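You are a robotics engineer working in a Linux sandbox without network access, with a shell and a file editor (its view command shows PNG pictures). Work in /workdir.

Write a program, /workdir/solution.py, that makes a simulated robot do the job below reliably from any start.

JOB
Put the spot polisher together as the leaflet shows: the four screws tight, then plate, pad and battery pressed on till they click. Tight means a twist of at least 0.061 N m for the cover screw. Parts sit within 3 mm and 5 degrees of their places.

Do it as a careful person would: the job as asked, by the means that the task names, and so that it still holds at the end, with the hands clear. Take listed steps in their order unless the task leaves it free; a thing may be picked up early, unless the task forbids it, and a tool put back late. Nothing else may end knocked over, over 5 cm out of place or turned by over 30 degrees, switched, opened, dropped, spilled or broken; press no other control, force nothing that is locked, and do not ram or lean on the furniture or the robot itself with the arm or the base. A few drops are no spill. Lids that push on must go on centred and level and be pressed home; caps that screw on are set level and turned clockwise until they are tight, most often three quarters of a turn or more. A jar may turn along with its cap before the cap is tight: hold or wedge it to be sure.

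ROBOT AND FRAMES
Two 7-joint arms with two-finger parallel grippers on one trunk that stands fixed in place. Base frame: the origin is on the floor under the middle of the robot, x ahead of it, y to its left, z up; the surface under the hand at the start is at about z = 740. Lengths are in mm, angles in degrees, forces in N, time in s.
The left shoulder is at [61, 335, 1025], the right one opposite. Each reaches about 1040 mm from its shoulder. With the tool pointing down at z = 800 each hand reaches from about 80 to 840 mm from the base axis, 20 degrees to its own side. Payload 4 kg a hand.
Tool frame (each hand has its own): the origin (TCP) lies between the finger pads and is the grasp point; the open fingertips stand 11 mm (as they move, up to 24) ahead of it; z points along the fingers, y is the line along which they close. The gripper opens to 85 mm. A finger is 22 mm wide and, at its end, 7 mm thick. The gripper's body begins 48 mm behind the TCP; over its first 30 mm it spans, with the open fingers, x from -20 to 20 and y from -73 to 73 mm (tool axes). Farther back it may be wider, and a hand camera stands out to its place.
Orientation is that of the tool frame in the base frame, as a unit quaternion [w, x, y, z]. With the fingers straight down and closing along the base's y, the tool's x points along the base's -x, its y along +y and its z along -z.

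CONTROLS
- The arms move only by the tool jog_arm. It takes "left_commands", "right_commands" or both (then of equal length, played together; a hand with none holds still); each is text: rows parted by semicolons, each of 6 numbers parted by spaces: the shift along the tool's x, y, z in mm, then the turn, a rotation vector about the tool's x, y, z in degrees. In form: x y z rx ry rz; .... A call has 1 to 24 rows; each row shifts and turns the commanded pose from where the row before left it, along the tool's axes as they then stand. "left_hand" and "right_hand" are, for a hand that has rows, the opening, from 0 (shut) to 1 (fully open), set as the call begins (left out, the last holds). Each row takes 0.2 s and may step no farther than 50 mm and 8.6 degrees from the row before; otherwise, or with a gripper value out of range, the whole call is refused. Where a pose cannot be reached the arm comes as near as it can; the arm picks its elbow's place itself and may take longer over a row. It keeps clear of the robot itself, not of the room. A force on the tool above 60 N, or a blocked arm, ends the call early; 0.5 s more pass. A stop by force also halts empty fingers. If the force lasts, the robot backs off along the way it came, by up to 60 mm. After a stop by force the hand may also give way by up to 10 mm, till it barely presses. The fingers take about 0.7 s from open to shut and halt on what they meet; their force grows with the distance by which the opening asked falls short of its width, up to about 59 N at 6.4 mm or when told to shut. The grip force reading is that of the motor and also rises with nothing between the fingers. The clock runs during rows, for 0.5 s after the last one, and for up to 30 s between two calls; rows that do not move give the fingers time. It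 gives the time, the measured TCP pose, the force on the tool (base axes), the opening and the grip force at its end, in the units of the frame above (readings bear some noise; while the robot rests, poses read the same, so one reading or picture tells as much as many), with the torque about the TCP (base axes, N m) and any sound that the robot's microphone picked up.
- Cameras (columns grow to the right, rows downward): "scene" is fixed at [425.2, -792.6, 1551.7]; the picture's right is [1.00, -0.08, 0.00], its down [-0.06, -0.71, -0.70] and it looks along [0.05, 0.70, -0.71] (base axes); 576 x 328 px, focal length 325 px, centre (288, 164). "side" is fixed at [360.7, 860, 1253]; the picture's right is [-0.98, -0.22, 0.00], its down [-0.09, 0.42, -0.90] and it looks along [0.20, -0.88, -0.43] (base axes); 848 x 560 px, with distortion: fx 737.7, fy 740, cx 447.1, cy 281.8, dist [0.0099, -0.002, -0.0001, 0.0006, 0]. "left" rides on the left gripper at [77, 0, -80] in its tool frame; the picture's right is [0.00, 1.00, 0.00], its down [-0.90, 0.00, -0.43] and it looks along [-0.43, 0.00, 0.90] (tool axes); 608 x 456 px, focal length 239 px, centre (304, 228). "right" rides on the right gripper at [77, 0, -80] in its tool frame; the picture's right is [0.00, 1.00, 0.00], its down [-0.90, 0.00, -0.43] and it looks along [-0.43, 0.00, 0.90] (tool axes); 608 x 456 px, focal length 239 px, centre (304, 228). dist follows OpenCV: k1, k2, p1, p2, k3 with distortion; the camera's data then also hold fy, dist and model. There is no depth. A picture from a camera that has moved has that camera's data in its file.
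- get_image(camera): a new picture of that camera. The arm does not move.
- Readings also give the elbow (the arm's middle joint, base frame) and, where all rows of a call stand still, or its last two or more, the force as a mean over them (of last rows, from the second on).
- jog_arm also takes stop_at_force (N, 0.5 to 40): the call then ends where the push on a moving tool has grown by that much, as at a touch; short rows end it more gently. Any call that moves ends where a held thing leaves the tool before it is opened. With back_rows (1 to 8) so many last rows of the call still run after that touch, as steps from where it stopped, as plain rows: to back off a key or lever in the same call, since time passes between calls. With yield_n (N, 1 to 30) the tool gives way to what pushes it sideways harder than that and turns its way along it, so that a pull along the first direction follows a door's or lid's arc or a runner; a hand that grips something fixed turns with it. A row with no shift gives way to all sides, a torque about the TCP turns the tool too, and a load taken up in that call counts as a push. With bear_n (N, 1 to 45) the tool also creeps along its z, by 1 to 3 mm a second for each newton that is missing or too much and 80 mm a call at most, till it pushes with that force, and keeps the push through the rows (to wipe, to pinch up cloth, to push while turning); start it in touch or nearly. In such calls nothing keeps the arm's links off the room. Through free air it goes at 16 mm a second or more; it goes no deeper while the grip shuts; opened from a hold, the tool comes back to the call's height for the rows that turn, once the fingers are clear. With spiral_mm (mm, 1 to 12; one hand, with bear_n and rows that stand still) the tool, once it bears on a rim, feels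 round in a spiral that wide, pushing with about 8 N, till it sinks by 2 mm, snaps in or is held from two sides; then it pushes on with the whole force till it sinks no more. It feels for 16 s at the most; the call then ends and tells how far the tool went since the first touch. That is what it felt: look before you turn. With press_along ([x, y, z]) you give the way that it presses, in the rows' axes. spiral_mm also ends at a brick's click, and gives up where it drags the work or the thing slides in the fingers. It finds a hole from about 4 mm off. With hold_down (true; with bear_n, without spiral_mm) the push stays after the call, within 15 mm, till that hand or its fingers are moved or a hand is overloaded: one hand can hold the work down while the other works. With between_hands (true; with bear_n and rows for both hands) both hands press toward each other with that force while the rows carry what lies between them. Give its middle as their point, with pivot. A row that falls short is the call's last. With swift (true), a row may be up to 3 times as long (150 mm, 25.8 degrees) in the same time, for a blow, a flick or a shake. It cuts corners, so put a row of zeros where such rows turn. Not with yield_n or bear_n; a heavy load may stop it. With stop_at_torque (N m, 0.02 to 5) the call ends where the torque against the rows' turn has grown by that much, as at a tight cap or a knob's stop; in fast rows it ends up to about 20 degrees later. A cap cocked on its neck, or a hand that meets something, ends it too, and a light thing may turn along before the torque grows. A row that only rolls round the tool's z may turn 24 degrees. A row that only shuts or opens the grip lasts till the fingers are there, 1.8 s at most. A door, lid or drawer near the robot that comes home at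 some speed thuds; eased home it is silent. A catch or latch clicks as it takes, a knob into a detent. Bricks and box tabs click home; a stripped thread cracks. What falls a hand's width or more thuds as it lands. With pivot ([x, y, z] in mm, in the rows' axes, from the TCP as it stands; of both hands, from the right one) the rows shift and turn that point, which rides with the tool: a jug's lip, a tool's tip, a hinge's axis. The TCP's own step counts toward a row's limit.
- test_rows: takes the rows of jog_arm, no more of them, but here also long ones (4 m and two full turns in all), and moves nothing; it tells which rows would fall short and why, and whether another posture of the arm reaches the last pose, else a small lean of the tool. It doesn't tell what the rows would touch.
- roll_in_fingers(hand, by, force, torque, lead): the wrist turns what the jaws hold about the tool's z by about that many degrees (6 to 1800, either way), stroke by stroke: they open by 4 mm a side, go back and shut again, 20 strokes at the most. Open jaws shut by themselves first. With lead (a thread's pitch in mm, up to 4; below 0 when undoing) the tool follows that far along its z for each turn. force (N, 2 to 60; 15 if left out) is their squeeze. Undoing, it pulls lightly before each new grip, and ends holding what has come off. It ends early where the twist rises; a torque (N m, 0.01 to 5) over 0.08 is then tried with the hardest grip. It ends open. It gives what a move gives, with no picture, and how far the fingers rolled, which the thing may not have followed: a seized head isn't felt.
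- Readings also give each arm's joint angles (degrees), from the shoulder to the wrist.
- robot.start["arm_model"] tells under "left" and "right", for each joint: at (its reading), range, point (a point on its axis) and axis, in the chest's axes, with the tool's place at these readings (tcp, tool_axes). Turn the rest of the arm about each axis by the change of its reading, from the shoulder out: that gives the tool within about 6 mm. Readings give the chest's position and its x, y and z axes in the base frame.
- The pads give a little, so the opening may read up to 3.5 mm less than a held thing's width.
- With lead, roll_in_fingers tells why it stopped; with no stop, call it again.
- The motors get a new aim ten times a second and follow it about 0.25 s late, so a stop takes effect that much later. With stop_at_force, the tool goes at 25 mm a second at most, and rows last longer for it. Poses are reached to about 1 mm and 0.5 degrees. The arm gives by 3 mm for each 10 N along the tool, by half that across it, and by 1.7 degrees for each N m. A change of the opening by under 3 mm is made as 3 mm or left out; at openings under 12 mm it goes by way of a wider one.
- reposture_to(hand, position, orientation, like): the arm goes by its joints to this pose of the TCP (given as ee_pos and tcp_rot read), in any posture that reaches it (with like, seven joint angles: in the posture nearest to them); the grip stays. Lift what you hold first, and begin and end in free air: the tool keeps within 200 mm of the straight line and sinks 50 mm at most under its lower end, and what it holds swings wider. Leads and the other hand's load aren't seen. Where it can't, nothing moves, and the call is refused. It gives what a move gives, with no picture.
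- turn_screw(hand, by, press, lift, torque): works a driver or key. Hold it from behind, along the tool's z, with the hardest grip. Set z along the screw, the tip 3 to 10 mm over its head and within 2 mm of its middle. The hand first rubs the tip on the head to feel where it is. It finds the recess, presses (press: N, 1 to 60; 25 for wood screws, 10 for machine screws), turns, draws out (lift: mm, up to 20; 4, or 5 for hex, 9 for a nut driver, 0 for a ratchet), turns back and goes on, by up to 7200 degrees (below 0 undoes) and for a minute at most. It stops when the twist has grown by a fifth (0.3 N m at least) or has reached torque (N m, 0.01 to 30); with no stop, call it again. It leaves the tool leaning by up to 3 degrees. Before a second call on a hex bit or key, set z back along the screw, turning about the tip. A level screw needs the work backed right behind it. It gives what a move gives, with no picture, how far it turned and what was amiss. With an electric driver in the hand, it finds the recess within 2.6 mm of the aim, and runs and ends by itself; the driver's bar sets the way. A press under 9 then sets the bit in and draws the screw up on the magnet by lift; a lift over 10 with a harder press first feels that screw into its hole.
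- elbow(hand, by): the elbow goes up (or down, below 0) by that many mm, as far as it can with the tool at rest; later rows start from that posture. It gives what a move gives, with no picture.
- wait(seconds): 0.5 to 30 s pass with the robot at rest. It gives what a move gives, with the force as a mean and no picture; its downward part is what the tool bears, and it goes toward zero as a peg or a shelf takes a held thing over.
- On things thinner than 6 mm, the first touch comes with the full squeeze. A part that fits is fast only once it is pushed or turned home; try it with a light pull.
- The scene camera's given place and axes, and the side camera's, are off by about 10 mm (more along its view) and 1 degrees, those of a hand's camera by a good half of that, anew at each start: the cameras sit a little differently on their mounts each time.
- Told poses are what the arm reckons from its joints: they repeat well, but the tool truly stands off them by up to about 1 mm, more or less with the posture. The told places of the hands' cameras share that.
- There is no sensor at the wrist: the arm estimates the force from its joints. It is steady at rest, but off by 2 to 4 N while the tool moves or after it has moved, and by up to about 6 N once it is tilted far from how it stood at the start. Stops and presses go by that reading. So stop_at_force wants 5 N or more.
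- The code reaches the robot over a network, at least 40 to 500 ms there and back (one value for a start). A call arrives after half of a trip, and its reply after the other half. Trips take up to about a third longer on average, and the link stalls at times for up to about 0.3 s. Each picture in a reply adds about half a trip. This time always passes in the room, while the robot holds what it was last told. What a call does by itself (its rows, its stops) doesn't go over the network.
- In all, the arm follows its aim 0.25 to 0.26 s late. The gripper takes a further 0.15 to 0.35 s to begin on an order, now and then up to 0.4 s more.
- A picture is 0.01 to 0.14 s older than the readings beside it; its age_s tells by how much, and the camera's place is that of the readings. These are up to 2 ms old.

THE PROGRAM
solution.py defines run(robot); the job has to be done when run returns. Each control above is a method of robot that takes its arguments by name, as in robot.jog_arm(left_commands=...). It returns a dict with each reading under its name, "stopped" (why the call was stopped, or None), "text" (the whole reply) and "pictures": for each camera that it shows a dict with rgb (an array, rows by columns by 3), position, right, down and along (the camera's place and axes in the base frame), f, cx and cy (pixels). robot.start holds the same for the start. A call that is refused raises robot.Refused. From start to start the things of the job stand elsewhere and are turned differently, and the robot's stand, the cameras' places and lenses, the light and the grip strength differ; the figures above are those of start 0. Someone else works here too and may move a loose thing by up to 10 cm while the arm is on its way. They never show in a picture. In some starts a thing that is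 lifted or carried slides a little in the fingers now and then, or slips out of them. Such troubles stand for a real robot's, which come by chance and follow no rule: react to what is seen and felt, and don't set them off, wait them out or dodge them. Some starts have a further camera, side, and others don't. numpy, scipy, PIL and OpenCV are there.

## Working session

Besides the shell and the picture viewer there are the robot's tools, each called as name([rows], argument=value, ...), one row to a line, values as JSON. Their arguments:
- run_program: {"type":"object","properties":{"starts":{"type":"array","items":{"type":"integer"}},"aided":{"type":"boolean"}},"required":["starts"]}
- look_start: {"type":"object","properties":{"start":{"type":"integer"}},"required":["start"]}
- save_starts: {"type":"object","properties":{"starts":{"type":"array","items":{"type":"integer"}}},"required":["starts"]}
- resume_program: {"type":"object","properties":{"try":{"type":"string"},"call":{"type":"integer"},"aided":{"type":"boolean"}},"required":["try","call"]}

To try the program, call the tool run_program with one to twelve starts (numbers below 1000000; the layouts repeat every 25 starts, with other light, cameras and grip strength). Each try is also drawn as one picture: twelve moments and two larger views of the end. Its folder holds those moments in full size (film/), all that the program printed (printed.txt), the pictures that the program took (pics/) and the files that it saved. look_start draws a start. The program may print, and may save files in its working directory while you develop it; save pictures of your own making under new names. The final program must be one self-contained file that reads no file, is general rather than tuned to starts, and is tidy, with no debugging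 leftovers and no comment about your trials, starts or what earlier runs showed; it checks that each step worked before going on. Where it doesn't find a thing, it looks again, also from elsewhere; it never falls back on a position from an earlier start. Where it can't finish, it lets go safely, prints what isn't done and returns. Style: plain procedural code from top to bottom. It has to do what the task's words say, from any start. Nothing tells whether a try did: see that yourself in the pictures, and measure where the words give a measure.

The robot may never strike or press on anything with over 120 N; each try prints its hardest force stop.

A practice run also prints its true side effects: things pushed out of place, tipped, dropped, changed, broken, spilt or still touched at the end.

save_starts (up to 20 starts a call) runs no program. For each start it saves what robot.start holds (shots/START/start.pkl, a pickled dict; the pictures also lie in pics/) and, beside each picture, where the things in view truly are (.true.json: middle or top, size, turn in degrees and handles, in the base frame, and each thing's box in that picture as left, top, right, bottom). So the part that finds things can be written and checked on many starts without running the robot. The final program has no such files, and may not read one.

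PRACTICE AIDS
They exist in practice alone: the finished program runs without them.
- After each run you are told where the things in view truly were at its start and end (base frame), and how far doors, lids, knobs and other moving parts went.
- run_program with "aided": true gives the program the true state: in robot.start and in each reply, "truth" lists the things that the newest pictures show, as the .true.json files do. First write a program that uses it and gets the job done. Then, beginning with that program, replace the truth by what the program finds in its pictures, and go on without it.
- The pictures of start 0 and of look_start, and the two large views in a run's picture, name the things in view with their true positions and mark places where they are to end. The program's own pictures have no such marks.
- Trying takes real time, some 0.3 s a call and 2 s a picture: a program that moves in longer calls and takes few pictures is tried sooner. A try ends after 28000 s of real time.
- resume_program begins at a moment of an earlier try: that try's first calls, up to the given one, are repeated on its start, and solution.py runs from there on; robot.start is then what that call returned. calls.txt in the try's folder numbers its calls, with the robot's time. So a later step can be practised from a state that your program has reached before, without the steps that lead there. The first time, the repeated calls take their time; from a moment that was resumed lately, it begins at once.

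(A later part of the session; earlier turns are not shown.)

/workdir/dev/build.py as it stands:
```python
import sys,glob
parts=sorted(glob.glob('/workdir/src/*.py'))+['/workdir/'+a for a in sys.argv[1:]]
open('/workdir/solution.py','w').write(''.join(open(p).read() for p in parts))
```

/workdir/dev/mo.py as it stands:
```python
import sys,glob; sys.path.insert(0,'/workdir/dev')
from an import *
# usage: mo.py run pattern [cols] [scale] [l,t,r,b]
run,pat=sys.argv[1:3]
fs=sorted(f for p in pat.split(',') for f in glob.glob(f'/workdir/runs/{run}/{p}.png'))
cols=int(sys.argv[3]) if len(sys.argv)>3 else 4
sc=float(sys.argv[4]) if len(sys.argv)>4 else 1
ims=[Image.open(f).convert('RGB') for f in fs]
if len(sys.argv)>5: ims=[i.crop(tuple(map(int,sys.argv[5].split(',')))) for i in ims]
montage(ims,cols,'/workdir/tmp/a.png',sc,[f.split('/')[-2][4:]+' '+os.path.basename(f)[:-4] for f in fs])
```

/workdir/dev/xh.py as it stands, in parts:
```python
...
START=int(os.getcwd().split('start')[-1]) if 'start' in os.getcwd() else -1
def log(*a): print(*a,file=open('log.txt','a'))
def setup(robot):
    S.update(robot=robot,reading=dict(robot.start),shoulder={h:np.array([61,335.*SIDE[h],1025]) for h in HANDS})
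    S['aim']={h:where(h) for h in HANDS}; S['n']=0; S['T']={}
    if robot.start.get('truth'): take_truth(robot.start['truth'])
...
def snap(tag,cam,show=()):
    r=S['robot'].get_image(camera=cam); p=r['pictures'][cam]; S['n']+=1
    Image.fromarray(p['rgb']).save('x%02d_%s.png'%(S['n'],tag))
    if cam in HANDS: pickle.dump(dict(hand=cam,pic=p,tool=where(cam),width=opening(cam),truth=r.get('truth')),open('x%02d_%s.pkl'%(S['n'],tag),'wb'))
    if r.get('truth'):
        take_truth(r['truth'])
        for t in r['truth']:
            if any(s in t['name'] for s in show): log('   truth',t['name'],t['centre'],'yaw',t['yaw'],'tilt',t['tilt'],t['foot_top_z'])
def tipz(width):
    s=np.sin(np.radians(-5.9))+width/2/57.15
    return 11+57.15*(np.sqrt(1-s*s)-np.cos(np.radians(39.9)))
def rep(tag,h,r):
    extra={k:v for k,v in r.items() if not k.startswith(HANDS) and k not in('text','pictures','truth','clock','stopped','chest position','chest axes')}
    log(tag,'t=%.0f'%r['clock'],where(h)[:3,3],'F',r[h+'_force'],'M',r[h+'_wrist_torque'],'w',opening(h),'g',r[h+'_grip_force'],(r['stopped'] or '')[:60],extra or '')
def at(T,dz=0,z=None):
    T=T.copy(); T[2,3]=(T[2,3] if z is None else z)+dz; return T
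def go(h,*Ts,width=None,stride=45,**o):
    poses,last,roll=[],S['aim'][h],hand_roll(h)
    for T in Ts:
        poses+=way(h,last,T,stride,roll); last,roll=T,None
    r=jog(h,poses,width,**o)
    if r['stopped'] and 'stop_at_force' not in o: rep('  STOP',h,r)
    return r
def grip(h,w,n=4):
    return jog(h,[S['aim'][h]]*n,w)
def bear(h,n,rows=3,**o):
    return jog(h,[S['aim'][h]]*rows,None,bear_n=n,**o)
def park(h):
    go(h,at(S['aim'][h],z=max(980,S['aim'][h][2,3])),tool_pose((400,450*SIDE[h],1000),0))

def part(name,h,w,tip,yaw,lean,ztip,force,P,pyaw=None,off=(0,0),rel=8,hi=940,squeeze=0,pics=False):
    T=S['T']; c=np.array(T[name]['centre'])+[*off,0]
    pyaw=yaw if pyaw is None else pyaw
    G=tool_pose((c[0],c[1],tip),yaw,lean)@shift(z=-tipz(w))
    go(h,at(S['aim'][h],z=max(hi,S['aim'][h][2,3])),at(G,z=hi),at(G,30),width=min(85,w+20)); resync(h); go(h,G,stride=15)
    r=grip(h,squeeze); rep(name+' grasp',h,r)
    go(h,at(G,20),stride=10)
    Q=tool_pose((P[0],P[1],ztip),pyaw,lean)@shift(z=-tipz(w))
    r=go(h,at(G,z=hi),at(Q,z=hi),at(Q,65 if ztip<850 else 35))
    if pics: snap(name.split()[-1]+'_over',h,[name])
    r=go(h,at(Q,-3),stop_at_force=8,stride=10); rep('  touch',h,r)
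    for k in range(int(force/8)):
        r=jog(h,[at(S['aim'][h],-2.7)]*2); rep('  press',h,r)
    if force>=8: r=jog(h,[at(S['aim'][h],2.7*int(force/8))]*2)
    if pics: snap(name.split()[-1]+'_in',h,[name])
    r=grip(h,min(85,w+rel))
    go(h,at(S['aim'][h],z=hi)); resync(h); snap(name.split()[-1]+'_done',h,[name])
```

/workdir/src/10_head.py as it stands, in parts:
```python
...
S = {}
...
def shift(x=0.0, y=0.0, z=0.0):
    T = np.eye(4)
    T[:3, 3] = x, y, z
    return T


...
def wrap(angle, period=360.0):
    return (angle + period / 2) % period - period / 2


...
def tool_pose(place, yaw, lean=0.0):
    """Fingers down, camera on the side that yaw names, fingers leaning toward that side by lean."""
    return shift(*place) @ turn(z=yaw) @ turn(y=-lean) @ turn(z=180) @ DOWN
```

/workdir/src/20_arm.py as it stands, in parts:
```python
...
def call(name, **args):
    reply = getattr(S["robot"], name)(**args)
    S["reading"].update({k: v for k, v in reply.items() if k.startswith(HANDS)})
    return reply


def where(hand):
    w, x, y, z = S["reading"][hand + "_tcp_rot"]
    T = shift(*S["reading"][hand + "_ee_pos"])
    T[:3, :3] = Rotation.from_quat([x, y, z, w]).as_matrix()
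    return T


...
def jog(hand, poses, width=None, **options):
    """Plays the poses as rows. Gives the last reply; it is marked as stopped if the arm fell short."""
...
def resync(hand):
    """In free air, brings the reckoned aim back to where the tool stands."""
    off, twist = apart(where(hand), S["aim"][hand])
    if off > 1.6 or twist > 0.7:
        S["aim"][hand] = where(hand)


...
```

```bash
cd /workdir && sed -n 92,104p runs/013_start75/calls.txt; cat > dev/exp5.py <<'E'
def run(robot):
    setup(robot); h='left'; hole=np.array([553,13,0.])
    go(h,at(S['aim'][h],z=900)); snap('s',h,['screw']); park(h); h='right'
    K=tool_pose((605,-395,843),90)@shift(z=-tipz(16)+10)
    go(h,at(K,z=940),at(K,30),width=40); resync(h); go(h,K); r=grip(h,0); rep('key',h,r)
    go(h,at(K,50),stride=15)
    Q=tool_pose((hole[0],hole[1],814+6+K[2,3]-743),45)
    go(h,at(K,z=1000),at(Q,z=1000),at(Q,10)); resync(h)
    for tq in (0.04,0.061,0.061,0.1,0.15,0.2,0.3,0.5,0.8,1.2):
        go(h,at(Q,4)); resync(h); go(h,Q)
        r=call('turn_screw',hand=h,by=720,press=10,lift=5,torque=tq); rep('turn %.3f'%tq,h,r); log('      ',r['stopped']); snap('turned',h,['screw'])
        S['aim'][h]=where(h); go(h,at(S['aim'][h],10)); resync(h)
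E
python3 dev/build.py dev/xh.py dev/exp5.py
```

```text
92 212.0 s jog_arm
93 215.1 s jog_arm
94 218.5 s jog_arm
95 221.1 s jog_arm
96 224.6 s jog_arm
97 227.2 s jog_arm
98 230.5 s jog_arm
99 233.5 s jog_arm
100 233.7 s get_image
101 237.4 s jog_arm
102 240.4 s jog_arm
103 240.6 s get_image
104 244.3 s jog_arm
```

resume_program(try="runs/013_start75", call=94, aided=true)

```text
start 75: the program ran to its end; ended at 666 s after 58 calls; force stops 0; side effects: spot key is still touched; picture: runs/014_start75/film.png
truly, at the start (base frame, mm): small red bearing middle [677.0, 361.0, 746.0], turned 56.0 degrees; spindle gear middle [771.0, -422.0, 780.0], turned 119.0 degrees; gear cover middle [452.0, 208.0, 751.0], turned -75.0 degrees; large blue bearing middle [682.0, -32.0, 747.0], turned -23.0 degrees; spindle spacer middle [615.0, 224.0, 744.0], turned -126.0 degrees; brass counterweight middle [399.0, -50.0, 746.0], turned 177.0 degrees; head shroud middle [711.0, 80.0, 761.0], turned -39.0 degrees; cover screw middle [670.0, -163.0, 743.0], turned 38.0 degrees; cover screw middle [664.0, -353.0, 743.0], turned 148.0 degrees; cover screw middle [429.0, -454.0, 743.0], turned -5.0 degrees; cover screw middle [492.0, -171.0, 743.0], turned -153.0 degrees; backing plate middle [770.0, -176.0, 755.0], turned 65.0 degrees; spot pad middle [768.0, -44.0, 751.0], turned 78.0 degrees; slim battery pack middle [495.0, -310.0, 769.0], turned 105.0 degrees; tee hex key middle [605.0, -395.0, 797.0], turned -90.0 degrees
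truly, at the end (base frame, mm): spindle gear middle [580.0, 40.0, 825.0], turned 119.0 degrees; gear cover middle [580.0, 40.0, 814.0], turned -90.0 degrees; large blue bearing middle [682.0, -32.0, 747.0], turned -23.0 degrees; spindle spacer middle [615.0, 224.0, 744.0], turned -126.0 degrees; brass counterweight middle [399.0, -50.0, 746.0], turned 177.0 degrees; head shroud middle [711.0, 80.0, 761.0], turned -39.0 degrees; cover screw middle [670.0, -163.0, 743.0], turned 38.0 degrees; cover screw middle [664.0, -353.0, 743.0], turned 148.0 degrees; cover screw middle [429.0, -454.0, 743.0], turned -5.0 degrees; cover screw middle [553.0, 13.0, 802.0], turned -28.0 degrees; backing plate middle [770.0, -176.0, 755.0], turned 65.0 degrees; spot pad middle [768.0, -44.0, 751.0], turned 78.0 degrees; slim battery pack middle [495.0, -310.0, 769.0], turned 105.0 degrees; tee hex key middle [565.0, 15.0, 920.0], turned -134.0 degrees; polisher leaflet middle [951.0, 19.0, 873.0], turned -88.0 degrees
```

```bash
cd /workdir && grep -v 'screw \[[0-9., -]*743.0\]' runs/014_*/log.txt | cut -c1-250
```

```text
   truth cover screw [553.0, 13.0, 803.0] yaw 14.0 tilt 0 [791.0, 814.0]
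key t=233 [ 605.  -395.5  857. ] F [-0.8, 0.2, 0.2] M [0.08, -0.06, 0.08] w 16.1 g 58.0  
turn 0.040 t=309 [551.  11. 925.] F [0.8, -1.5, -0.7] M [0.23, -0.18, 0.05] w 16.1 g 58.1 the twist has grown {'turned': 141.0}
       the twist has grown
   truth cover screw [553.0, 13.0, 802.0] yaw 152.0 tilt 0 [791.0, 814.0]
turn 0.061 t=366 [553.   12.5 924.7] F [1.5, 0.6, -0.1] M [-0.05, 0.33, 0.01] w 16.1 g 57.3 the twist has grown {'turned': 0.0}
       the twist has grown
   truth cover screw [553.0, 13.0, 802.0] yaw 138.0 tilt 0 [791.0, 814.0]
turn 0.061 t=382 [552.2  12.4 924.9] F [0.4, 0.9, 0.4] M [-0.01, 0.21, 0.02] w 16.1 g 57.8 the twist has grown {'turned': 0.0}
       the twist has grown
   truth cover screw [553.0, 13.0, 802.0] yaw 127.0 tilt 0 [791.0, 814.0]
turn 0.100 t=440 [552.3  13.1 924.7] F [1.1, 1.3, 0.8] M [0.04, 0.23, 0.0] w 16.1 g 57.7 the twist has grown {'turned': 5.0}
       the twist has grown
   truth cover screw [553.0, 13.0, 802.0] yaw 122.0 tilt 0 [791.0, 814.0]
turn 0.150 t=455 [551.7  13.7 924.5] F [0.7, -0.4, 0.6] M [0.07, 0.19, -0.07] w 16.1 g 57.8 the twist has grown {'turned': 5.0}
       the twist has grown
   truth cover screw [553.0, 13.0, 802.0] yaw 115.0 tilt 0 [791.0, 814.0]
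turn 0.200 t=508 [552.5  13.2 925.3] F [0.1, 1.2, 1.5] M [-0.05, 0.01, 0.11] w 16.1 g 57.5 the twist has grown {'turned': 0.0}
       the twist has grown
   truth cover screw [553.0, 13.0, 802.0] yaw 105.0 tilt 0 [791.0, 814.0]
turn 0.300 t=563 [553.   13.1 924.4] F [-0.4, 0.4, 1.2] M [0.03, -0.02, -0.12] w 16.1 g 57.7 the twist has grown {'turned': 4.0}
       the twist has grown
   truth cover screw [553.0, 13.0, 802.0] yaw 89.0 tilt 0 [791.0, 814.0]
turn 0.500 t=581 [552.5  12.4 924.4] F [0.0, 1.0, 0.4] M [-0.01, -0.04, 0.0] w 16.1 g 58.1 the twist has grown {'turned': 19.0}
       the twist has grown
   truth cover screw [553.0, 13.0, 802.0] yaw 82.0 tilt 0 [791.0, 814.0]
turn 0.800 t=638 [552.9  12.3 924.2] F [0.9, 2.3, 1.1] M [-0.2, -0.01, 0.31] w 16.1 g 57.8 the twist has grown {'turned': 41.0}
       the twist has grown
   truth cover screw [553.0, 13.0, 802.0] yaw 38.0 tilt 0 [791.0, 814.0]
turn 1.200 t=664 [537.8   8.  968.1] F [-1.1, 0.4, 0.0] M [0.08, -0.15, -0.11] w 16.1 g 57.3 the bit has slid off the head {'turned': 0.0}
       the bit has slid off the head
   truth cover screw [553.0, 13.0, 802.0] yaw -28.0 tilt 0 [791.0, 814.0]
```

```bash
cd /workdir
python3 - <<'E'
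s=open('/workdir/dev/xh.py').read()
a=s.index("    for k in range(int(force/8)):"); b=s.index("    if pics: snap(name.split()[-1]+'_in'")
s=s[:a]+'''    if force>10:
        for f in (15,30,45):
            r=bear(h,f,8); rep('  bear %d'%f,h,r)
        S['aim'][h]=where(h)
        if pics: snap(name.split()[-1]+'_pressed',h,[name])
        for k in range(8):
            r=jog(h,[at(S['aim'][h],4)]*2)
            if r[h+'_force'][2]<8: break
        rep('  eased',h,r)
'''+s[b:]
s=s.replace("r=grip(h,squeeze); rep","r=grip(h,squeeze,1); rep")
open('/workdir/dev/xh.py','w').write(s)
E
cat > dev/exp3.py <<'E'
def run(robot):
    setup(robot); T=S['T']
    H=np.array(T['tee hex key']['centre'])+[-25,435,0]; H[2]=0
    park('left'); park('right')
    part('small red bearing','left',19,747,0,0,789,0,H)
    park('left')
    part('spindle gear','right',10,800,0,10,845,0,H)
    park('right')
    part('gear cover','left',31,751,T['gear cover']['yaw']+90,0,814,0,H,pyaw=0)
    park('left')
    part('large blue bearing','right',22,749,0,6,825,0,H,hi=925,pics=True)
    park('right')
    part('spindle spacer','left',18,742,0,0,831,0,H,hi=925)
    y=T['brass counterweight']['yaw']
    d=-4.5*np.array([np.cos(np.radians(y)),np.sin(np.radians(y))]); g=wrap(y,180)
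    part('brass counterweight','left',37,742,g,0,840,0,H,pyaw=wrap(-90+g-y),off=d,hi=925)
    part('head shroud','left',56,762,0,5,830,0,H,hi=925)
    park('left')
    part('backing plate','right',50,752,0,10,860,45,H,hi=925,pics=True)
    part('spot pad','right',56,745,0,12,876,45,H,hi=940,squeeze={0:42,25:36,50:30,75:42}[START],pics=True)
    y=T['slim battery pack']['yaw']; g=wrap(y,180)
    part('slim battery pack','right',52,775,g,0,808,45,H+[0,-220,0],pyaw=-90 if g<0 else 90,hi=950,pics=True)
    park('right'); snap('end','scene',['pad','plate','pack'])
E
python3 dev/build.py dev/xh.py dev/exp3.py
```

```text
(no output)
```

run_program(starts=[0,25,50,75], aided=true)

```text
start 0: the program ran to its end; ended at 272 s after 141 calls; force stops 0; side effects: none; picture: runs/015_start0/film.png
truly, at the start (base frame, mm): small red bearing middle [677.0, 361.0, 746.0], turned 56.0 degrees; spindle gear middle [771.0, -422.0, 780.0], turned 119.0 degrees; gear cover middle [452.0, 208.0, 751.0], turned -75.0 degrees; large blue bearing middle [682.0, -32.0, 747.0], turned -23.0 degrees; spindle spacer middle [615.0, 224.0, 744.0], turned -126.0 degrees; brass counterweight middle [399.0, -50.0, 746.0], turned 177.0 degrees; head shroud middle [711.0, 80.0, 761.0], turned -39.0 degrees; cover screw middle [670.0, -163.0, 743.0], turned 38.0 degrees; cover screw middle [664.0, -353.0, 743.0], turned 148.0 degrees; cover screw middle [429.0, -454.0, 743.0], turned -5.0 degrees; cover screw middle [492.0, -171.0, 743.0], turned -153.0 degrees; backing plate middle [770.0, -176.0, 755.0], turned 65.0 degrees; spot pad middle [768.0, -44.0, 751.0], turned 78.0 degrees; slim battery pack middle [495.0, -310.0, 769.0], turned 105.0 degrees; tee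 hex key middle [605.0, -395.0, 797.0], turned -90.0 degrees
truly, at the end (base frame, mm): small red bearing middle [580.0, 40.0, 788.0], turned 55.0 degrees; spindle gear middle [580.0, 40.0, 825.0], turned 124.0 degrees; gear cover middle [580.0, 40.0, 814.0], turned -90.0 degrees; large blue bearing middle [580.0, 40.0, 825.0], turned -21.0 degrees; spindle spacer middle [580.0, 40.0, 836.0], turned -116.0 degrees; brass counterweight middle [355.0, 8.0, 746.0], turned -148.0 degrees; head shroud middle [580.0, 41.0, 830.0], turned -39.0 degrees; cover screw middle [670.0, -163.0, 743.0], turned 38.0 degrees; cover screw middle [664.0, -353.0, 743.0], turned 148.0 degrees; cover screw middle [429.0, -454.0, 743.0], turned -5.0 degrees; cover screw middle [492.0, -171.0, 743.0], turned -153.0 degrees; backing plate middle [580.0, 40.0, 869.0], turned 64.0 degrees; spot pad middle [580.0, 40.0, 890.0], turned 73.0 degrees; slim battery pack middle [580.0, -180.0, 809.0], turned 89.0 degrees; tee hex key middle [605.0, -395.0, 797.0], turned -90.0 degrees

start 25: the program ran to its end; ended at 259 s after 142 calls; force stops 0; side effects: none; picture: runs/015_start25/film.png
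truly, at the start (base frame, mm): small red bearing middle [677.0, 361.0, 746.0], turned 56.0 degrees; spindle gear middle [771.0, -422.0, 780.0], turned 119.0 degrees; gear cover middle [452.0, 208.0, 751.0], turned -75.0 degrees; large blue bearing middle [682.0, -32.0, 747.0], turned -23.0 degrees; spindle spacer middle [615.0, 224.0, 744.0], turned -126.0 degrees; brass counterweight middle [399.0, -50.0, 746.0], turned 177.0 degrees; head shroud middle [711.0, 80.0, 761.0], turned -39.0 degrees; cover screw middle [670.0, -163.0, 743.0], turned 38.0 degrees; cover screw middle [664.0, -353.0, 743.0], turned 148.0 degrees; cover screw middle [429.0, -454.0, 743.0], turned -5.0 degrees; cover screw middle [492.0, -171.0, 743.0], turned -153.0 degrees; backing plate middle [770.0, -176.0, 755.0], turned 65.0 degrees; spot pad middle [768.0, -44.0, 751.0], turned 78.0 degrees; slim battery pack middle [495.0, -310.0, 769.0], turned 105.0 degrees; tee hex key middle [605.0, -395.0, 797.0], turned -90.0 degrees
truly, at the end (base frame, mm): small red bearing middle [580.0, 40.0, 788.0], turned 66.0 degrees; spindle gear middle [580.0, 41.0, 825.0], turned 160.0 degrees; gear cover middle [581.0, 40.0, 814.0], turned -90.0 degrees; large blue bearing middle [641.0, -55.0, 751.0], turned -166.0 degrees; spindle spacer middle [580.0, 41.0, 822.0], turned -126.0 degrees; brass counterweight middle [397.0, -54.0, 746.0], turned 165.0 degrees; head shroud middle [580.0, 40.0, 830.0], turned -39.0 degrees; cover screw middle [670.0, -163.0, 743.0], turned 38.0 degrees; cover screw middle [664.0, -353.0, 743.0], turned 148.0 degrees; cover screw middle [429.0, -454.0, 743.0], turned -5.0 degrees; cover screw middle [492.0, -171.0, 743.0], turned -153.0 degrees; backing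 plate middle [580.0, 41.0, 869.0], turned 67.0 degrees; spot pad middle [594.0, 39.0, 892.0], turned 76.0 degrees; slim battery pack middle [580.0, -180.0, 809.0], turned 90.0 degrees; tee hex key middle [605.0, -395.0, 797.0], turned -90.0 degrees

start 50: the program ran to its end; ended at 278 s after 140 calls; force stops 0; side effects: none; picture: runs/015_start50/film.png
truly, at the start (base frame, mm): small red bearing middle [677.0, 361.0, 746.0], turned 56.0 degrees; spindle gear middle [771.0, -422.0, 780.0], turned 119.0 degrees; gear cover middle [452.0, 208.0, 751.0], turned -75.0 degrees; large blue bearing middle [682.0, -32.0, 747.0], turned -23.0 degrees; spindle spacer middle [615.0, 224.0, 744.0], turned -126.0 degrees; brass counterweight middle [399.0, -50.0, 746.0], turned 177.0 degrees; head shroud middle [711.0, 80.0, 761.0], turned -39.0 degrees; cover screw middle [670.0, -163.0, 743.0], turned 38.0 degrees; cover screw middle [664.0, -353.0, 743.0], turned 148.0 degrees; cover screw middle [429.0, -454.0, 743.0], turned -5.0 degrees; cover screw middle [492.0, -171.0, 743.0], turned -153.0 degrees; backing plate middle [770.0, -176.0, 755.0], turned 65.0 degrees; spot pad middle [768.0, -44.0, 751.0], turned 78.0 degrees; slim battery pack middle [495.0, -310.0, 769.0], turned 105.0 degrees; tee hex key middle [605.0, -395.0, 797.0], turned -90.0 degrees
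truly, at the end (base frame, mm): small red bearing middle [580.0, 40.0, 788.0], turned 48.0 degrees; spindle gear middle [581.0, 40.0, 826.0], turned 122.0 degrees; gear cover middle [581.0, 41.0, 816.0], turned -90.0 degrees; large blue bearing middle [581.0, 41.0, 826.0], turned -16.0 degrees; spindle spacer middle [582.0, 40.0, 838.0], turned -121.0 degrees; brass counterweight middle [582.0, 35.0, 848.0], turned -86.0 degrees; head shroud middle [581.0, 41.0, 832.0], turned -40.0 degrees; cover screw middle [670.0, -163.0, 743.0], turned 38.0 degrees; cover screw middle [664.0, -353.0, 743.0], turned 148.0 degrees; cover screw middle [429.0, -454.0, 743.0], turned -5.0 degrees; cover screw middle [492.0, -171.0, 743.0], turned -153.0 degrees; backing plate middle [583.0, 40.0, 870.0], turned 76.0 degrees; spot pad middle [449.0, 40.0, 751.0], turned 130.0 degrees; slim battery pack middle [580.0, -180.0, 809.0], turned 90.0 degrees; tee hex key middle [605.0, -395.0, 797.0], turned -90.0 degrees

start 75: the program ran to its end; ended at 268 s after 142 calls; force stops 0; side effects: none; picture: runs/015_start75/film.png
truly, at the start (base frame, mm): small red bearing middle [677.0, 361.0, 746.0], turned 56.0 degrees; spindle gear middle [771.0, -422.0, 780.0], turned 119.0 degrees; gear cover middle [452.0, 208.0, 751.0], turned -75.0 degrees; large blue bearing middle [682.0, -32.0, 747.0], turned -23.0 degrees; spindle spacer middle [615.0, 224.0, 744.0], turned -126.0 degrees; brass counterweight middle [399.0, -50.0, 746.0], turned 177.0 degrees; head shroud middle [711.0, 80.0, 761.0], turned -39.0 degrees; cover screw middle [670.0, -163.0, 743.0], turned 38.0 degrees; cover screw middle [664.0, -353.0, 743.0], turned 148.0 degrees; cover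 screw middle [429.0, -454.0, 743.0], turned -5.0 degrees; cover screw middle [492.0, -171.0, 743.0], turned -153.0 degrees; backing plate middle [770.0, -176.0, 755.0], turned 65.0 degrees; spot pad middle [768.0, -44.0, 751.0], turned 78.0 degrees; slim battery pack middle [495.0, -310.0, 769.0], turned 105.0 degrees; tee hex key middle [605.0, -395.0, 797.0], turned -90.0 degrees
truly, at the end (base frame, mm): small red bearing middle [580.0, 40.0, 789.0], turned 57.0 degrees; spindle gear middle [584.0, 40.0, 825.0], turned 120.0 degrees; gear cover middle [583.0, 40.0, 817.0], turned -90.0 degrees; large blue bearing middle [584.0, 41.0, 828.0], turned -18.0 degrees; spindle spacer middle [551.0, 199.0, 744.0], turned -127.0 degrees; brass counterweight middle [586.0, 36.0, 841.0], turned -93.0 degrees; head shroud middle [584.0, 40.0, 833.0], turned -39.0 degrees; cover screw middle [670.0, -163.0, 743.0], turned 38.0 degrees; cover screw middle [664.0, -353.0, 743.0], turned 148.0 degrees; cover screw middle [429.0, -454.0, 743.0], turned -5.0 degrees; cover screw middle [492.0, -171.0, 743.0], turned -153.0 degrees; backing plate middle [589.0, 41.0, 869.0], turned 67.0 degrees; spot pad middle [591.0, 41.0, 891.0], turned 75.0 degrees; slim battery pack middle [580.0, -180.0, 809.0], turned 90.0 degrees; tee hex key middle [605.0, -395.0, 797.0], turned -90.0 degrees
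```

```bash
cd /workdir && for s in 0 25 50 75; do echo == $s; cat runs/015_start$s/log.txt | sed 's/ M \[[^]]*\]//; s/stopped in row.*/STOP/' | cut -c1-170 | sed -n "/$([ $s = 0 ] && echo 'blue bearing grasp' || echo 'plate grasp')/,\$p"; done
```

```text
== 0
large blue bearing grasp t=91 [679.3 -32.9 774.5] F [0.3, -1.1, -0.2] w 22.1 g 58.5  
   truth large blue bearing [580.0, 38.0, 888.0] yaw -23.0 tilt 0 [880.0, 895.0]
  touch t=98 [577.4  39.5 854. ] F [0.3, 0.4, 1.1] w 22.1 g 58.6 STOP
   truth large blue bearing [581.0, 39.0, 827.0] yaw -23.0 tilt 2 [819.0, 834.0]
   truth large blue bearing [581.0, 40.0, 826.0] yaw -24.0 tilt 3 [819.0, 834.0]
spindle spacer grasp t=113 [614.2 223.9 766. ] F [-0.5, -0.4, 0.5] w 17.9 g 58.7  
  touch t=121 [578.4  40.2 859.7] F [-0.6, 0.4, 0.1] w 17.9 g 58.7 STOP
   truth spindle spacer [581.0, 40.0, 838.0] yaw -126.0 tilt 3 [833.0, 843.0]
brass counterweight grasp t=131 [403.2 -50.6 765.5] F [-0.6, 0.1, 1.1] w 36.7 g 58.6  
  STOP t=134 [462.1 -21.2 925. ] F [-2.2, -0.1, -0.5] w 25.5 g 0.6 STOP
  touch t=141 [573.   32.4 865.2] F [0.7, 0.1, -0.2] w 0.0 g 45.2 STOP
   truth brass counterweight [355.0, 8.0, 746.0] yaw -148.0 tilt 180 [740.0, 752.0]
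head shroud grasp t=153 [708.8  81.  781.9] F [-1.0, 0.0, 0.1] w 56.0 g 58.2  
  touch t=160 [578.2  40.2 850.9] F [-1.7, 0.4, -0.1] w 56.0 g 57.9 STOP
   truth head shroud [581.0, 40.0, 830.0] yaw -39.0 tilt 0 [809.0, 851.0]
backing plate grasp t=177 [ 766.2 -176.   773.4] F [0.6, -0.2, 0.1] w 50.1 g 57.8  
   truth backing plate [580.0, 40.0, 899.0] yaw 65.0 tilt 0 [883.0, 914.0]
  touch t=184 [576.1  39.5 888.1] F [0.1, -0.4, 1.1] w 50.1 g 57.8 STOP
  bear 15 t=186 [577.9  40.5 887.9] F [-3.1, -2.4, 13.6] w 50.1 g 58.3  
  bear 30 t=189 [579.4  40.7 887.1] F [-8.8, -5.7, 28.6] w 50.1 g 58.1  {'heard': 'snap'}
  bear 45 t=191 [584.   41.9 886. ] F [-11.2, -6.2, 42.0] w 50.1 g 56.8  
   truth backing plate [588.0, 42.0, 869.0] yaw 64.0 tilt 7 [850.0, 889.0]
  eased t=199 [584.9  41.7 885.9] F [0.5, -0.6, 6.8] w 50.1 g 56.1  
   truth backing plate [589.0, 42.0, 869.0] yaw 64.0 tilt 7 [850.0, 889.0]
   truth backing plate [580.0, 40.0, 869.0] yaw 65.0 tilt 0 [854.0, 885.0]
spot pad grasp t=210 [764.2 -43.8 766.6] F [0.6, 0.6, 1.7] w 42.8 g 3.3  
   truth spot pad [580.0, 40.0, 916.0] yaw 76.0 tilt 0 [905.0, 927.0]
  touch t=217 [576.6  40.1 901. ] F [0.2, -0.7, 2.0] w 42.8 g 3.8 STOP
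  bear 15 t=218 [577.4  40.5 891.9] F [-0.4, -0.2, 1.1] w 50.1 g 34.2 STOP
  bear 30 t=221 [582.8  40.6 892.3] F [-8.3, -5.7, 29.5] w 50.1 g 56.9  
  bear 45 t=223 [585.5  41.6 891.5] F [-11.1, -7.4, 41.4] w 50.1 g 58.7  
   truth spot pad [590.0, 42.0, 891.0] yaw 75.0 tilt 6 [876.0, 906.0]
  eased t=231 [586.1  41.5 891.3] F [0.1, -0.2, 4.9] w 50.1 g 57.9  
   truth spot pad [590.0, 41.0, 891.0] yaw 75.0 tilt 7 [876.0, 906.0]
   truth spot pad [580.0, 40.0, 890.0] yaw 73.0 tilt 0 [879.0, 901.0]
slim battery pack grasp t=242 [ 496.  -310.1  795.8] F [1.1, -0.3, -0.9] w 52.1 g 57.7  
   truth slim battery pack [582.0, -180.0, 865.0] yaw 90.0 tilt 0 [835.0, 895.0]
  touch t=250 [ 580.  -180.1  849.2] F [-2.0, 0.1, -0.3] w 52.1 g 58.1 STOP
  bear 15 t=252 [ 579.9 -180.   843.3] F [-7.3, -1.0, 14.0] w 52.1 g 57.7  
  bear 30 t=254 [ 579.4 -180.2  837.6] F [-13.8, -2.6, 29.1] w 52.1 g 58.1  {'heard': 'snap'}
  bear 45 t=257 [ 579.4 -180.2  837.1] F [-18.5, -4.0, 42.8] w 52.1 g 58.6  
   truth slim battery pack [580.0, -180.0, 808.0] yaw 89.0 tilt 0 [779.0, 838.0]
  eased t=264 [ 579.5 -179.6  835.8] F [-3.6, -0.7, 1.1] w 52.1 g 57.7  
   truth slim battery pack [580.0, -180.0, 809.0] yaw 89.0 tilt 0 [779.0, 838.0]
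   truth slim battery pack [580.0, -180.0, 809.0] yaw 89.0 tilt 0 [779.0, 838.0]
   truth backing plate [580.0, 40.0, 869.0] yaw 64.0 tilt 0 [854.0, 885.0]
   truth spot pad [580.0, 40.0, 890.0] yaw 73.0 tilt 0 [879.0, 901.0]
   truth slim battery pack [580.0, -180.0, 809.0] yaw 89.0 tilt 0 [779.0, 838.0]
== 25
backing plate grasp t=169 [ 766.3 -175.4  773.3] F [-0.1, 2.5, 1.8] w 49.9 g 59.8  
   truth backing plate [580.0, 39.0, 897.0] yaw 65.0 tilt 0 [882.0, 913.0]
  touch t=176 [576.2  40.2 888. ] F [-1.3, 3.2, 3.0] w 49.9 g 59.8 STOP
  bear 15 t=178 [577.4  40.9 887.9] F [-4.0, 1.2, 13.2] w 49.9 g 60.0  
  bear 30 t=180 [580.3  41.4 886.8] F [-7.8, 0.1, 29.1] w 49.9 g 59.6  {'heard': 'snap'}
  bear 45 t=182 [583.3  42.3 886.1] F [-11.4, -3.9, 41.5] w 49.9 g 58.8  
   truth backing plate [587.0, 41.0, 869.0] yaw 64.0 tilt 6 [850.0, 888.0]
  eased t=189 [584.7  41.8 886. ] F [0.8, 2.5, 7.7] w 49.9 g 58.3  
   truth backing plate [588.0, 41.0, 869.0] yaw 64.0 tilt 7 [850.0, 889.0]
   truth backing plate [581.0, 40.0, 869.0] yaw 65.0 tilt 0 [854.0, 885.0]
spot pad grasp t=199 [764.3 -45.3 765.8] F [0.9, 1.3, 2.6] w 37.2 g 5.8  
   truth spot pad [580.0, 39.0, 915.0] yaw 76.0 tilt 0 [904.0, 926.0]
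  touch t=205 [576.1  40.5 906. ] F [-1.9, 1.3, 1.1] w 37.2 g 6.0 STOP
  bear 15 t=208 [579.1  41.4 903.6] F [-3.8, 0.4, 12.3] w 36.4 g 20.0  
  bear 30 t=211 [582.3  42.8 901.3] F [-6.2, 0.5, 24.5] w 47.2 g 11.2  
  bear 45 t=214 [586.2  42.6 903.6] F [-9.1, -3.8, 44.2] w 36.4 g 12.5  
   truth spot pad [591.0, 43.0, 894.0] yaw 76.0 tilt 12 [876.0, 913.0]
  eased t=222 [584.   41.7 904.1] F [-1.6, 2.0, 4.1] w 35.2 g 9.0  
   truth spot pad [589.0, 41.0, 894.0] yaw 77.0 tilt 15 [875.0, 914.0]
   truth spot pad [594.0, 39.0, 892.0] yaw 76.0 tilt 17 [873.0, 912.0]
slim battery pack grasp t=232 [ 495.1 -309.7  796.1] F [0.6, 1.5, 0.7] w 52.0 g 59.9  
   truth slim battery pack [580.0, -181.0, 867.0] yaw 90.0 tilt 1 [837.0, 897.0]
  touch t=239 [ 580.3 -179.1  846.9] F [-0.9, 2.9, 0.0] w 52.0 g 59.5 STOP
  bear 15 t=241 [ 580.6 -179.4  841.4] F [-3.4, 0.9, 13.0] w 52.0 g 60.3  
  bear 30 t=243 [ 580.9 -179.2  835.4] F [-6.4, 1.3, 26.3] w 52.0 g 59.9  {'heard': 'snap'}
  bear 45 t=245 [ 580.9 -179.2  835.2] F [-12.7, -0.9, 42.4] w 52.0 g 60.3  
   truth slim battery pack [580.0, -180.0, 808.0] yaw 90.0 tilt 0 [779.0, 838.0]
  eased t=252 [ 580.9 -178.8  833.7] F [1.0, 3.0, 0.9] w 52.0 g 59.6  
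   truth slim battery pack [580.0, -180.0, 809.0] yaw 90.0 tilt 0 [779.0, 838.0]
   truth slim battery pack [580.0, -180.0, 809.0] yaw 90.0 tilt 0 [779.0, 838.0]
   truth backing plate [580.0, 41.0, 869.0] yaw 67.0 tilt 0 [854.0, 885.0]
   truth spot pad [594.0, 39.0, 892.0] yaw 76.0 tilt 17 [873.0, 912.0]
   truth slim battery pack [580.0, -180.0, 809.0] yaw 90.0 tilt 0 [779.0, 838.0]
== 50
backing plate grasp t=178 [ 764.9 -176.9  771.3] F [0.5, -1.4, -3.6] w 50.0 g 47.5  
   truth backing plate [581.0, 41.0, 898.0] yaw 65.0 tilt 0 [882.0, 914.0]
  touch t=185 [576.1  40.1 886.2] F [0.2, -1.4, -1.9] w 50.0 g 47.1 STOP
  bear 15 t=188 [577.5  40.7 886.1] F [-4.9, -4.1, 13.8] w 50.0 g 47.3  
  bear 30 t=190 [579.6  40.6 886. ] F [-9.7, -7.9, 28.0] w 50.0 g 47.9  
  bear 45 t=192 [582.2  41.7 884.6] F [-14.5, -11.6, 43.2] w 50.0 g 46.9  
   truth backing plate [587.0, 42.0, 870.0] yaw 64.0 tilt 6 [851.0, 889.0]
  eased t=201 [582.4  41.6 885.1] F [-2.9, -2.1, 7.1] w 50.0 g 46.6  
   truth backing plate [587.0, 42.0, 871.0] yaw 65.0 tilt 7 [851.0, 890.0]
   truth backing plate [580.0, 40.0, 870.0] yaw 71.0 tilt 1 [854.0, 886.0]
spot pad grasp t=212 [763.3 -44.8 766.4] F [0.0, -1.2, 2.3] w 32.6 g 9.5  
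   truth spot pad [580.0, 41.0, 914.0] yaw 75.0 tilt 0 [903.0, 925.0]
  touch t=219 [575.6  40.2 910. ] F [0.1, -3.3, -0.7] w 32.6 g 9.6 STOP
  bear 15 t=221 [579.9  42.4 910.1] F [-1.4, -3.1, 14.9] w 32.9 g 10.5  
  bear 30 t=224 [582.6  41.4 903.1] F [-5.9, -5.8, 28.9] w 32.6 g 16.3  {'heard': 'snap'}
  bear 45 t=226 [583.9  41.8 903. ] F [-12.5, -9.4, 43.5] w 32.6 g 16.6  
   truth spot pad [588.0, 42.0, 894.0] yaw 75.0 tilt 3 [881.0, 907.0]
  eased t=237 [585.3  40.4 903.8] F [-1.4, -1.4, 5.3] w 31.4 g 15.4  
   truth spot pad [588.0, 41.0, 895.0] yaw 77.0 tilt 4 [881.0, 908.0]
   truth spot pad [449.0, 40.0, 751.0] yaw 130.0 tilt 180 [740.0, 762.0]
slim battery pack grasp t=248 [ 494.3 -310.2  796.6] F [0.7, -0.6, 0.0] w 52.2 g 47.3  
   truth slim battery pack [580.0, -179.0, 867.0] yaw 90.0 tilt 0 [837.0, 897.0]
  touch t=256 [ 579.5 -180.5  844.7] F [1.9, 0.1, -7.0] w 52.2 g 47.3 STOP
  bear 15 t=258 [ 579.6 -180.3  840.8] F [-5.3, -2.5, 12.7] w 52.2 g 47.5  
  bear 30 t=260 [ 579.2 -180.3  834.9] F [-7.4, -3.4, 27.6] w 52.2 g 47.3  {'heard': 'snap'}
  bear 45 t=263 [ 579.2 -180.2  834.4] F [-13.6, -5.4, 42.0] w 52.2 g 47.9  
   truth slim battery pack [580.0, -180.0, 808.0] yaw 90.0 tilt 0 [779.0, 838.0]
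  eased t=269 [ 579.4 -180.   833. ] F [-2.4, -2.6, 5.9] w 52.2 g 47.2  
   truth slim battery pack [580.0, -180.0, 809.0] yaw 90.0 tilt 0 [779.0, 838.0]
   truth slim battery pack [580.0, -180.0, 809.0] yaw 90.0 tilt 0 [779.0, 838.0]
   truth backing plate [583.0, 40.0, 870.0] yaw 76.0 tilt 2 [854.0, 887.0]
   truth spot pad [449.0, 40.0, 751.0] yaw 130.0 tilt 180 [740.0, 762.0]
   truth slim battery pack [580.0, -180.0, 809.0] yaw 90.0 tilt 0 [779.0, 838.0]
== 75
backing plate grasp t=170 [ 766.7 -177.1  772.4] F [0.7, 1.6, 0.8] w 49.9 g 57.3  
   truth backing plate [581.0, 39.0, 899.0] yaw 65.0 tilt 0 [883.0, 915.0]
  touch t=177 [577.5  39.7 887.4] F [0.9, 1.0, 2.0] w 49.9 g 57.6 STOP
  bear 15 t=179 [579.   40.2 887.4] F [-3.9, 0.0, 14.8] w 49.9 g 58.0  
  bear 30 t=182 [583.5  40.8 886.1] F [-5.5, -2.7, 29.2] w 49.9 g 57.8  {'heard': 'snap'}
  bear 45 t=184 [590.5  41.3 885. ] F [-4.7, -3.3, 42.0] w 49.9 g 56.4  
   truth backing plate [594.0, 41.0, 869.0] yaw 64.0 tilt 9 [848.0, 890.0]
  eased t=192 [589.2  41.2 885. ] F [2.8, 2.4, 7.4] w 49.9 g 55.7  
   truth backing plate [593.0, 41.0, 869.0] yaw 64.0 tilt 9 [849.0, 890.0]
   truth backing plate [584.0, 40.0, 869.0] yaw 65.0 tilt 2 [853.0, 886.0]
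spot pad grasp t=203 [763.9 -44.  765.1] F [1.4, 0.7, 2.0] w 42.5 g 2.3  
   truth spot pad [579.0, 40.0, 915.0] yaw 76.0 tilt 0 [904.0, 926.0]
  touch t=210 [576.1  40.6 908.2] F [0.1, 0.7, 0.2] w 42.5 g 2.3 STOP
  bear 15 t=212 [580.8  40.8 900.2] F [-2.5, -0.1, 14.9] w 43.1 g 16.0  
  bear 30 t=215 [587.1  40.9 897.3] F [-1.0, -2.1, 26.0] w 48.4 g 33.1  
  bear 45 t=217 [591.9  41.  897. ] F [-5.9, -3.6, 43.1] w 48.4 g 33.3  
   truth spot pad [596.0, 41.0, 891.0] yaw 75.0 tilt 8 [875.0, 906.0]
  eased t=226 [587.3  41.  897.2] F [0.8, 0.9, 5.8] w 48.0 g 32.2  
   truth spot pad [591.0, 41.0, 891.0] yaw 75.0 tilt 7 [876.0, 906.0]
   truth spot pad [591.0, 41.0, 891.0] yaw 75.0 tilt 6 [876.0, 905.0]
slim battery pack grasp t=238 [ 495.1 -310.1  795.8] F [0.9, 0.0, -0.4] w 52.1 g 56.6  
   truth slim battery pack [580.0, -180.0, 867.0] yaw 90.0 tilt 0 [837.0, 897.0]
  touch t=245 [ 580.1 -179.8  846.3] F [1.3, -0.4, 0.0] w 52.1 g 56.4 STOP
  bear 15 t=248 [ 580.2 -180.   840.3] F [-3.1, -1.0, 11.5] w 52.1 g 56.6  
  bear 30 t=250 [ 579.8 -180.   834.5] F [-8.1, -1.8, 26.1] w 52.1 g 56.7  {'heard': 'snap'}
  bear 45 t=252 [ 579.8 -180.1  833.6] F [-14.1, -3.3, 44.2] w 52.1 g 57.6  
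   truth slim battery pack [580.0, -180.0, 808.0] yaw 90.0 tilt 0 [779.0, 838.0]
  eased t=259 [ 579.8 -179.5  832.4] F [-1.9, 0.4, 2.3] w 52.1 g 56.9  
   truth slim battery pack [580.0, -180.0, 809.0] yaw 90.0 tilt 0 [779.0, 838.0]
   truth slim battery pack [580.0, -180.0, 809.0] yaw 90.0 tilt 0 [779.0, 838.0]
   truth backing plate [589.0, 41.0, 869.0] yaw 67.0 tilt 6 [851.0, 888.0]
   truth spot pad [591.0, 41.0, 891.0] yaw 75.0 tilt 6 [876.0, 905.0]
   truth slim battery pack [580.0, -180.0, 809.0] yaw 90.0 tilt 0 [779.0, 838.0]
```

```bash
cd /workdir
for s in 25 50 75; do echo == $s; cat runs/015_start$s/log.txt | sed 's/ M \[[^]]*\]//; s/stopped in row .. *(.* hand): \(.\{25\}\).*/\1/' | cut -c1-140 | sed -n "1,/plate grasp/p"; done; python3 dev/mo.py 015_start0 'x0[4-9]*,x1*' 5 1 104,100,504,400
```

```text
== 25
small red bearing grasp t=19 [677.7 361.6 770.2] F [0.6, 0.9, 1.0] w 18.8 g 61.3  
  touch t=27 [580.7  40.  813. ] F [-0.3, -0.2, 6.7] w 18.8 g 60.4  
   truth small red bearing [580.0, 40.0, 788.0] yaw 57.0 tilt 0 [782.0, 794.0]
spindle gear grasp t=41 [ 767.4 -421.4  822.9] F [-0.5, 1.9, 0.6] w 10.0 g 60.5  
  touch t=49 [575.9  40.5 867.6] F [0.6, 3.9, 5.1] w 10.0 g 60.7  
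   truth spindle gear [580.0, 40.0, 825.0] yaw 119.0 tilt 0 [785.0, 864.0]
gear cover grasp t=64 [452.4 208.7 774.4] F [0.8, 0.5, 1.8] w 31.9 g 60.5  
  touch t=71 [581.   40.1 837.4] F [0.5, 0.6, 5.1] w 31.9 g 60.3  
   truth gear cover [580.0, 40.0, 814.0] yaw -90.0 tilt 0 [803.0, 825.0]
large blue bearing grasp t=86 [679.9 -31.2 772. ] F [-0.2, 2.2, 0.9] w 22.1 g 60.8  
  STOP t=89 [652.6 -11.9 924.5] F [-0.8, 1.6, 3.5] w 0.0 g 49.1 the held thing left the t
   truth large blue bearing [641.0, -55.0, 751.0] yaw -166.0 tilt 90 [736.0, 765.0]
  touch t=94 [588.7  31.9 856. ] F [1.8, -0.4, 2.7] w 0.0 g 49.1 the force on the tool cha
   truth large blue bearing [641.0, -55.0, 751.0] yaw -166.0 tilt 90 [736.0, 765.0]
   truth large blue bearing [641.0, -55.0, 751.0] yaw -166.0 tilt 90 [736.0, 765.0]
spindle spacer grasp t=108 [616.1 225.3 766.8] F [0.4, 0.7, 3.7] w 18.0 g 61.0  
  touch t=115 [581.2  40.5 852.4] F [0.4, 0.2, 1.0] w 18.0 g 61.0  
   truth spindle spacer [580.0, 40.0, 822.0] yaw -127.0 tilt 0 [818.0, 827.0]
brass counterweight grasp t=124 [404.1 -50.1 764.1] F [1.4, 1.0, 1.5] w 36.8 g 59.4  
  STOP t=127 [403.5 -50.6 882.1] F [1.2, -0.2, 1.7] w 0.0 g 13.7 the held thing left the t
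  touch t=135 [571.4  32.  861.5] F [1.4, -0.3, 1.7] w 0.0 g 47.3 the force on the tool cha
   truth brass counterweight [397.0, -54.0, 746.0] yaw 165.0 tilt 0 [740.0, 752.0]
head shroud grasp t=147 [709.6  79.3 781.5] F [0.4, -1.2, 1.7] w 55.9 g 60.5  
  touch t=154 [578.8  40.1 850.4] F [1.0, 0.0, 2.9] w 55.9 g 59.6 the force on the tool cha
   truth head shroud [580.0, 40.0, 830.0] yaw -39.0 tilt 0 [809.0, 851.0]
backing plate grasp t=169 [ 766.3 -175.4  773.3] F [-0.1, 2.5, 1.8] w 49.9 g 59.8  
== 50
small red bearing grasp t=20 [677.3 362.  771.2] F [-0.7, 1.0, 0.0] w 18.9 g 47.9  
  touch t=28 [580.3  40.3 813.3] F [-1.8, 0.2, 4.9] w 18.9 g 47.9  
   truth small red bearing [580.0, 40.0, 788.0] yaw 56.0 tilt 0 [782.0, 794.0]
spindle gear grasp t=43 [ 766.1 -421.   824.5] F [-0.8, -1.5, -2.6] w 10.0 g 47.4  
  touch t=52 [575.1  40.6 869.7] F [0.3, -2.5, 0.6] w 10.0 g 48.4  
   truth spindle gear [580.0, 41.0, 825.0] yaw 119.0 tilt 0 [785.0, 864.0]
gear cover grasp t=67 [452.2 208.5 775. ] F [-0.4, 0.1, -0.3] w 31.8 g 46.7  
  touch t=76 [580.6  40.8 840.6] F [-1.1, 0.5, -0.5] w 31.8 g 46.5 the force on the tool cha
   truth gear cover [580.0, 41.0, 816.0] yaw -90.0 tilt 3 [803.0, 828.0]
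large blue bearing grasp t=92 [678.1 -34.  771.6] F [-0.1, -1.7, -0.8] w 21.8 g 47.5  
   truth large blue bearing [580.0, 39.0, 889.0] yaw -23.0 tilt 0 [882.0, 896.0]
  touch t=99 [576.2  39.  851.3] F [0.6, -2.0, -2.2] w 21.8 g 47.7 the force on the tool cha
   truth large blue bearing [581.0, 40.0, 827.0] yaw -23.0 tilt 1 [820.0, 834.0]
   truth large blue bearing [580.0, 41.0, 827.0] yaw -23.0 tilt 3 [819.0, 834.0]
spindle spacer grasp t=115 [614.3 223.7 767.8] F [-0.5, 0.6, -0.2] w 18.1 g 48.1  
  touch t=124 [580.   40.7 861.3] F [-1.7, 0.9, 0.6] w 18.1 g 47.9 the force on the tool cha
   truth spindle spacer [580.0, 41.0, 838.0] yaw -126.0 tilt 3 [833.0, 843.0]
brass counterweight grasp t=134 [403.4 -50.9 765. ] F [-0.5, 0.4, 0.0] w 36.6 g 48.1  
  touch t=144 [580.4  39.3 866.9] F [-0.9, 1.4, 0.2] w 36.6 g 48.2 the force on the tool cha
   truth brass counterweight [580.0, 35.0, 848.0] yaw -91.0 tilt 3 [842.0, 855.0]
head shroud grasp t=156 [708.5  80.9 781.7] F [-0.4, -0.4, -0.6] w 55.9 g 47.1  
  touch t=163 [578.2  40.4 853.4] F [0.0, -0.5, 0.3] w 55.9 g 46.8 the force on the tool cha
   truth head shroud [581.0, 40.0, 832.0] yaw -40.0 tilt 3 [809.0, 854.0]
backing plate grasp t=178 [ 764.9 -176.9  771.3] F [0.5, -1.4, -3.6] w 50.0 g 47.5  
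== 75
small red bearing grasp t=19 [677.  361.9 771.1] F [-0.7, 2.0, -1.8] w 18.9 g 57.9  
  touch t=28 [580.   40.2 813.4] F [-4.8, 2.0, 4.6] w 18.9 g 58.3  
   truth small red bearing [580.0, 40.0, 788.0] yaw 57.0 tilt 0 [782.0, 794.0]
spindle gear grasp t=42 [ 766.3 -422.6  824.2] F [0.6, 1.3, 0.9] w 9.9 g 57.9  
  touch t=51 [576.6  39.9 869.3] F [-0.5, 1.1, 3.6] w 9.9 g 58.1  
   truth spindle gear [581.0, 40.0, 825.0] yaw 119.0 tilt 0 [785.0, 864.0]
gear cover grasp t=66 [452.  208.6 774.8] F [-0.7, 3.3, -1.3] w 31.9 g 57.2  
  touch t=74 [580.9  40.4 840.8] F [-1.2, 2.5, 0.3] w 31.9 g 57.5 the force on the tool cha
   truth gear cover [581.0, 40.0, 816.0] yaw -89.0 tilt 3 [803.0, 828.0]
large blue bearing grasp t=89 [680.4 -32.6 773.6] F [0.8, 1.4, 0.2] w 22.0 g 57.3  
   truth large blue bearing [580.0, 40.0, 888.0] yaw -23.0 tilt 0 [881.0, 895.0]
  touch t=96 [578.2  40.2 853.7] F [0.5, 0.8, 2.0] w 22.0 g 57.3 the force on the tool cha
   truth large blue bearing [580.0, 40.0, 827.0] yaw -23.0 tilt 1 [820.0, 834.0]
   truth large blue bearing [581.0, 40.0, 827.0] yaw -23.0 tilt 3 [819.0, 834.0]
spindle spacer grasp t=111 [615.  223.4 766.6] F [-0.3, 2.8, 0.0] w 0.0 g 44.6  
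  touch t=118 [580.5  38.9 888.5] F [-1.3, 2.8, -0.3] w 0.0 g 44.2 the force on the tool cha
   truth spindle spacer [551.0, 199.0, 744.0] yaw -127.0 tilt 0 [740.0, 749.0]
brass counterweight grasp t=128 [402.2 -49.  764.8] F [-1.2, 3.0, 0.1] w 36.9 g 57.8  
  touch t=136 [579.7  40.  888.9] F [-1.3, 2.4, -0.5] w 36.9 g 57.9 the force on the tool cha
   truth brass counterweight [580.0, 35.0, 839.0] yaw -88.0 tilt 3 [833.0, 846.0]
head shroud grasp t=147 [710.1  80.2 783.2] F [-1.5, 1.0, 0.0] w 56.1 g 57.3  
  touch t=154 [579.2  39.7 854.5] F [-1.4, 2.5, 1.4] w 56.1 g 56.4 the force on the tool cha
   truth head shroud [580.0, 40.0, 832.0] yaw -40.0 tilt 3 [809.0, 854.0]
backing plate grasp t=170 [ 766.7 -177.1  772.4] F [0.7, 1.6, 0.8] w 49.9 g 57.3  
```

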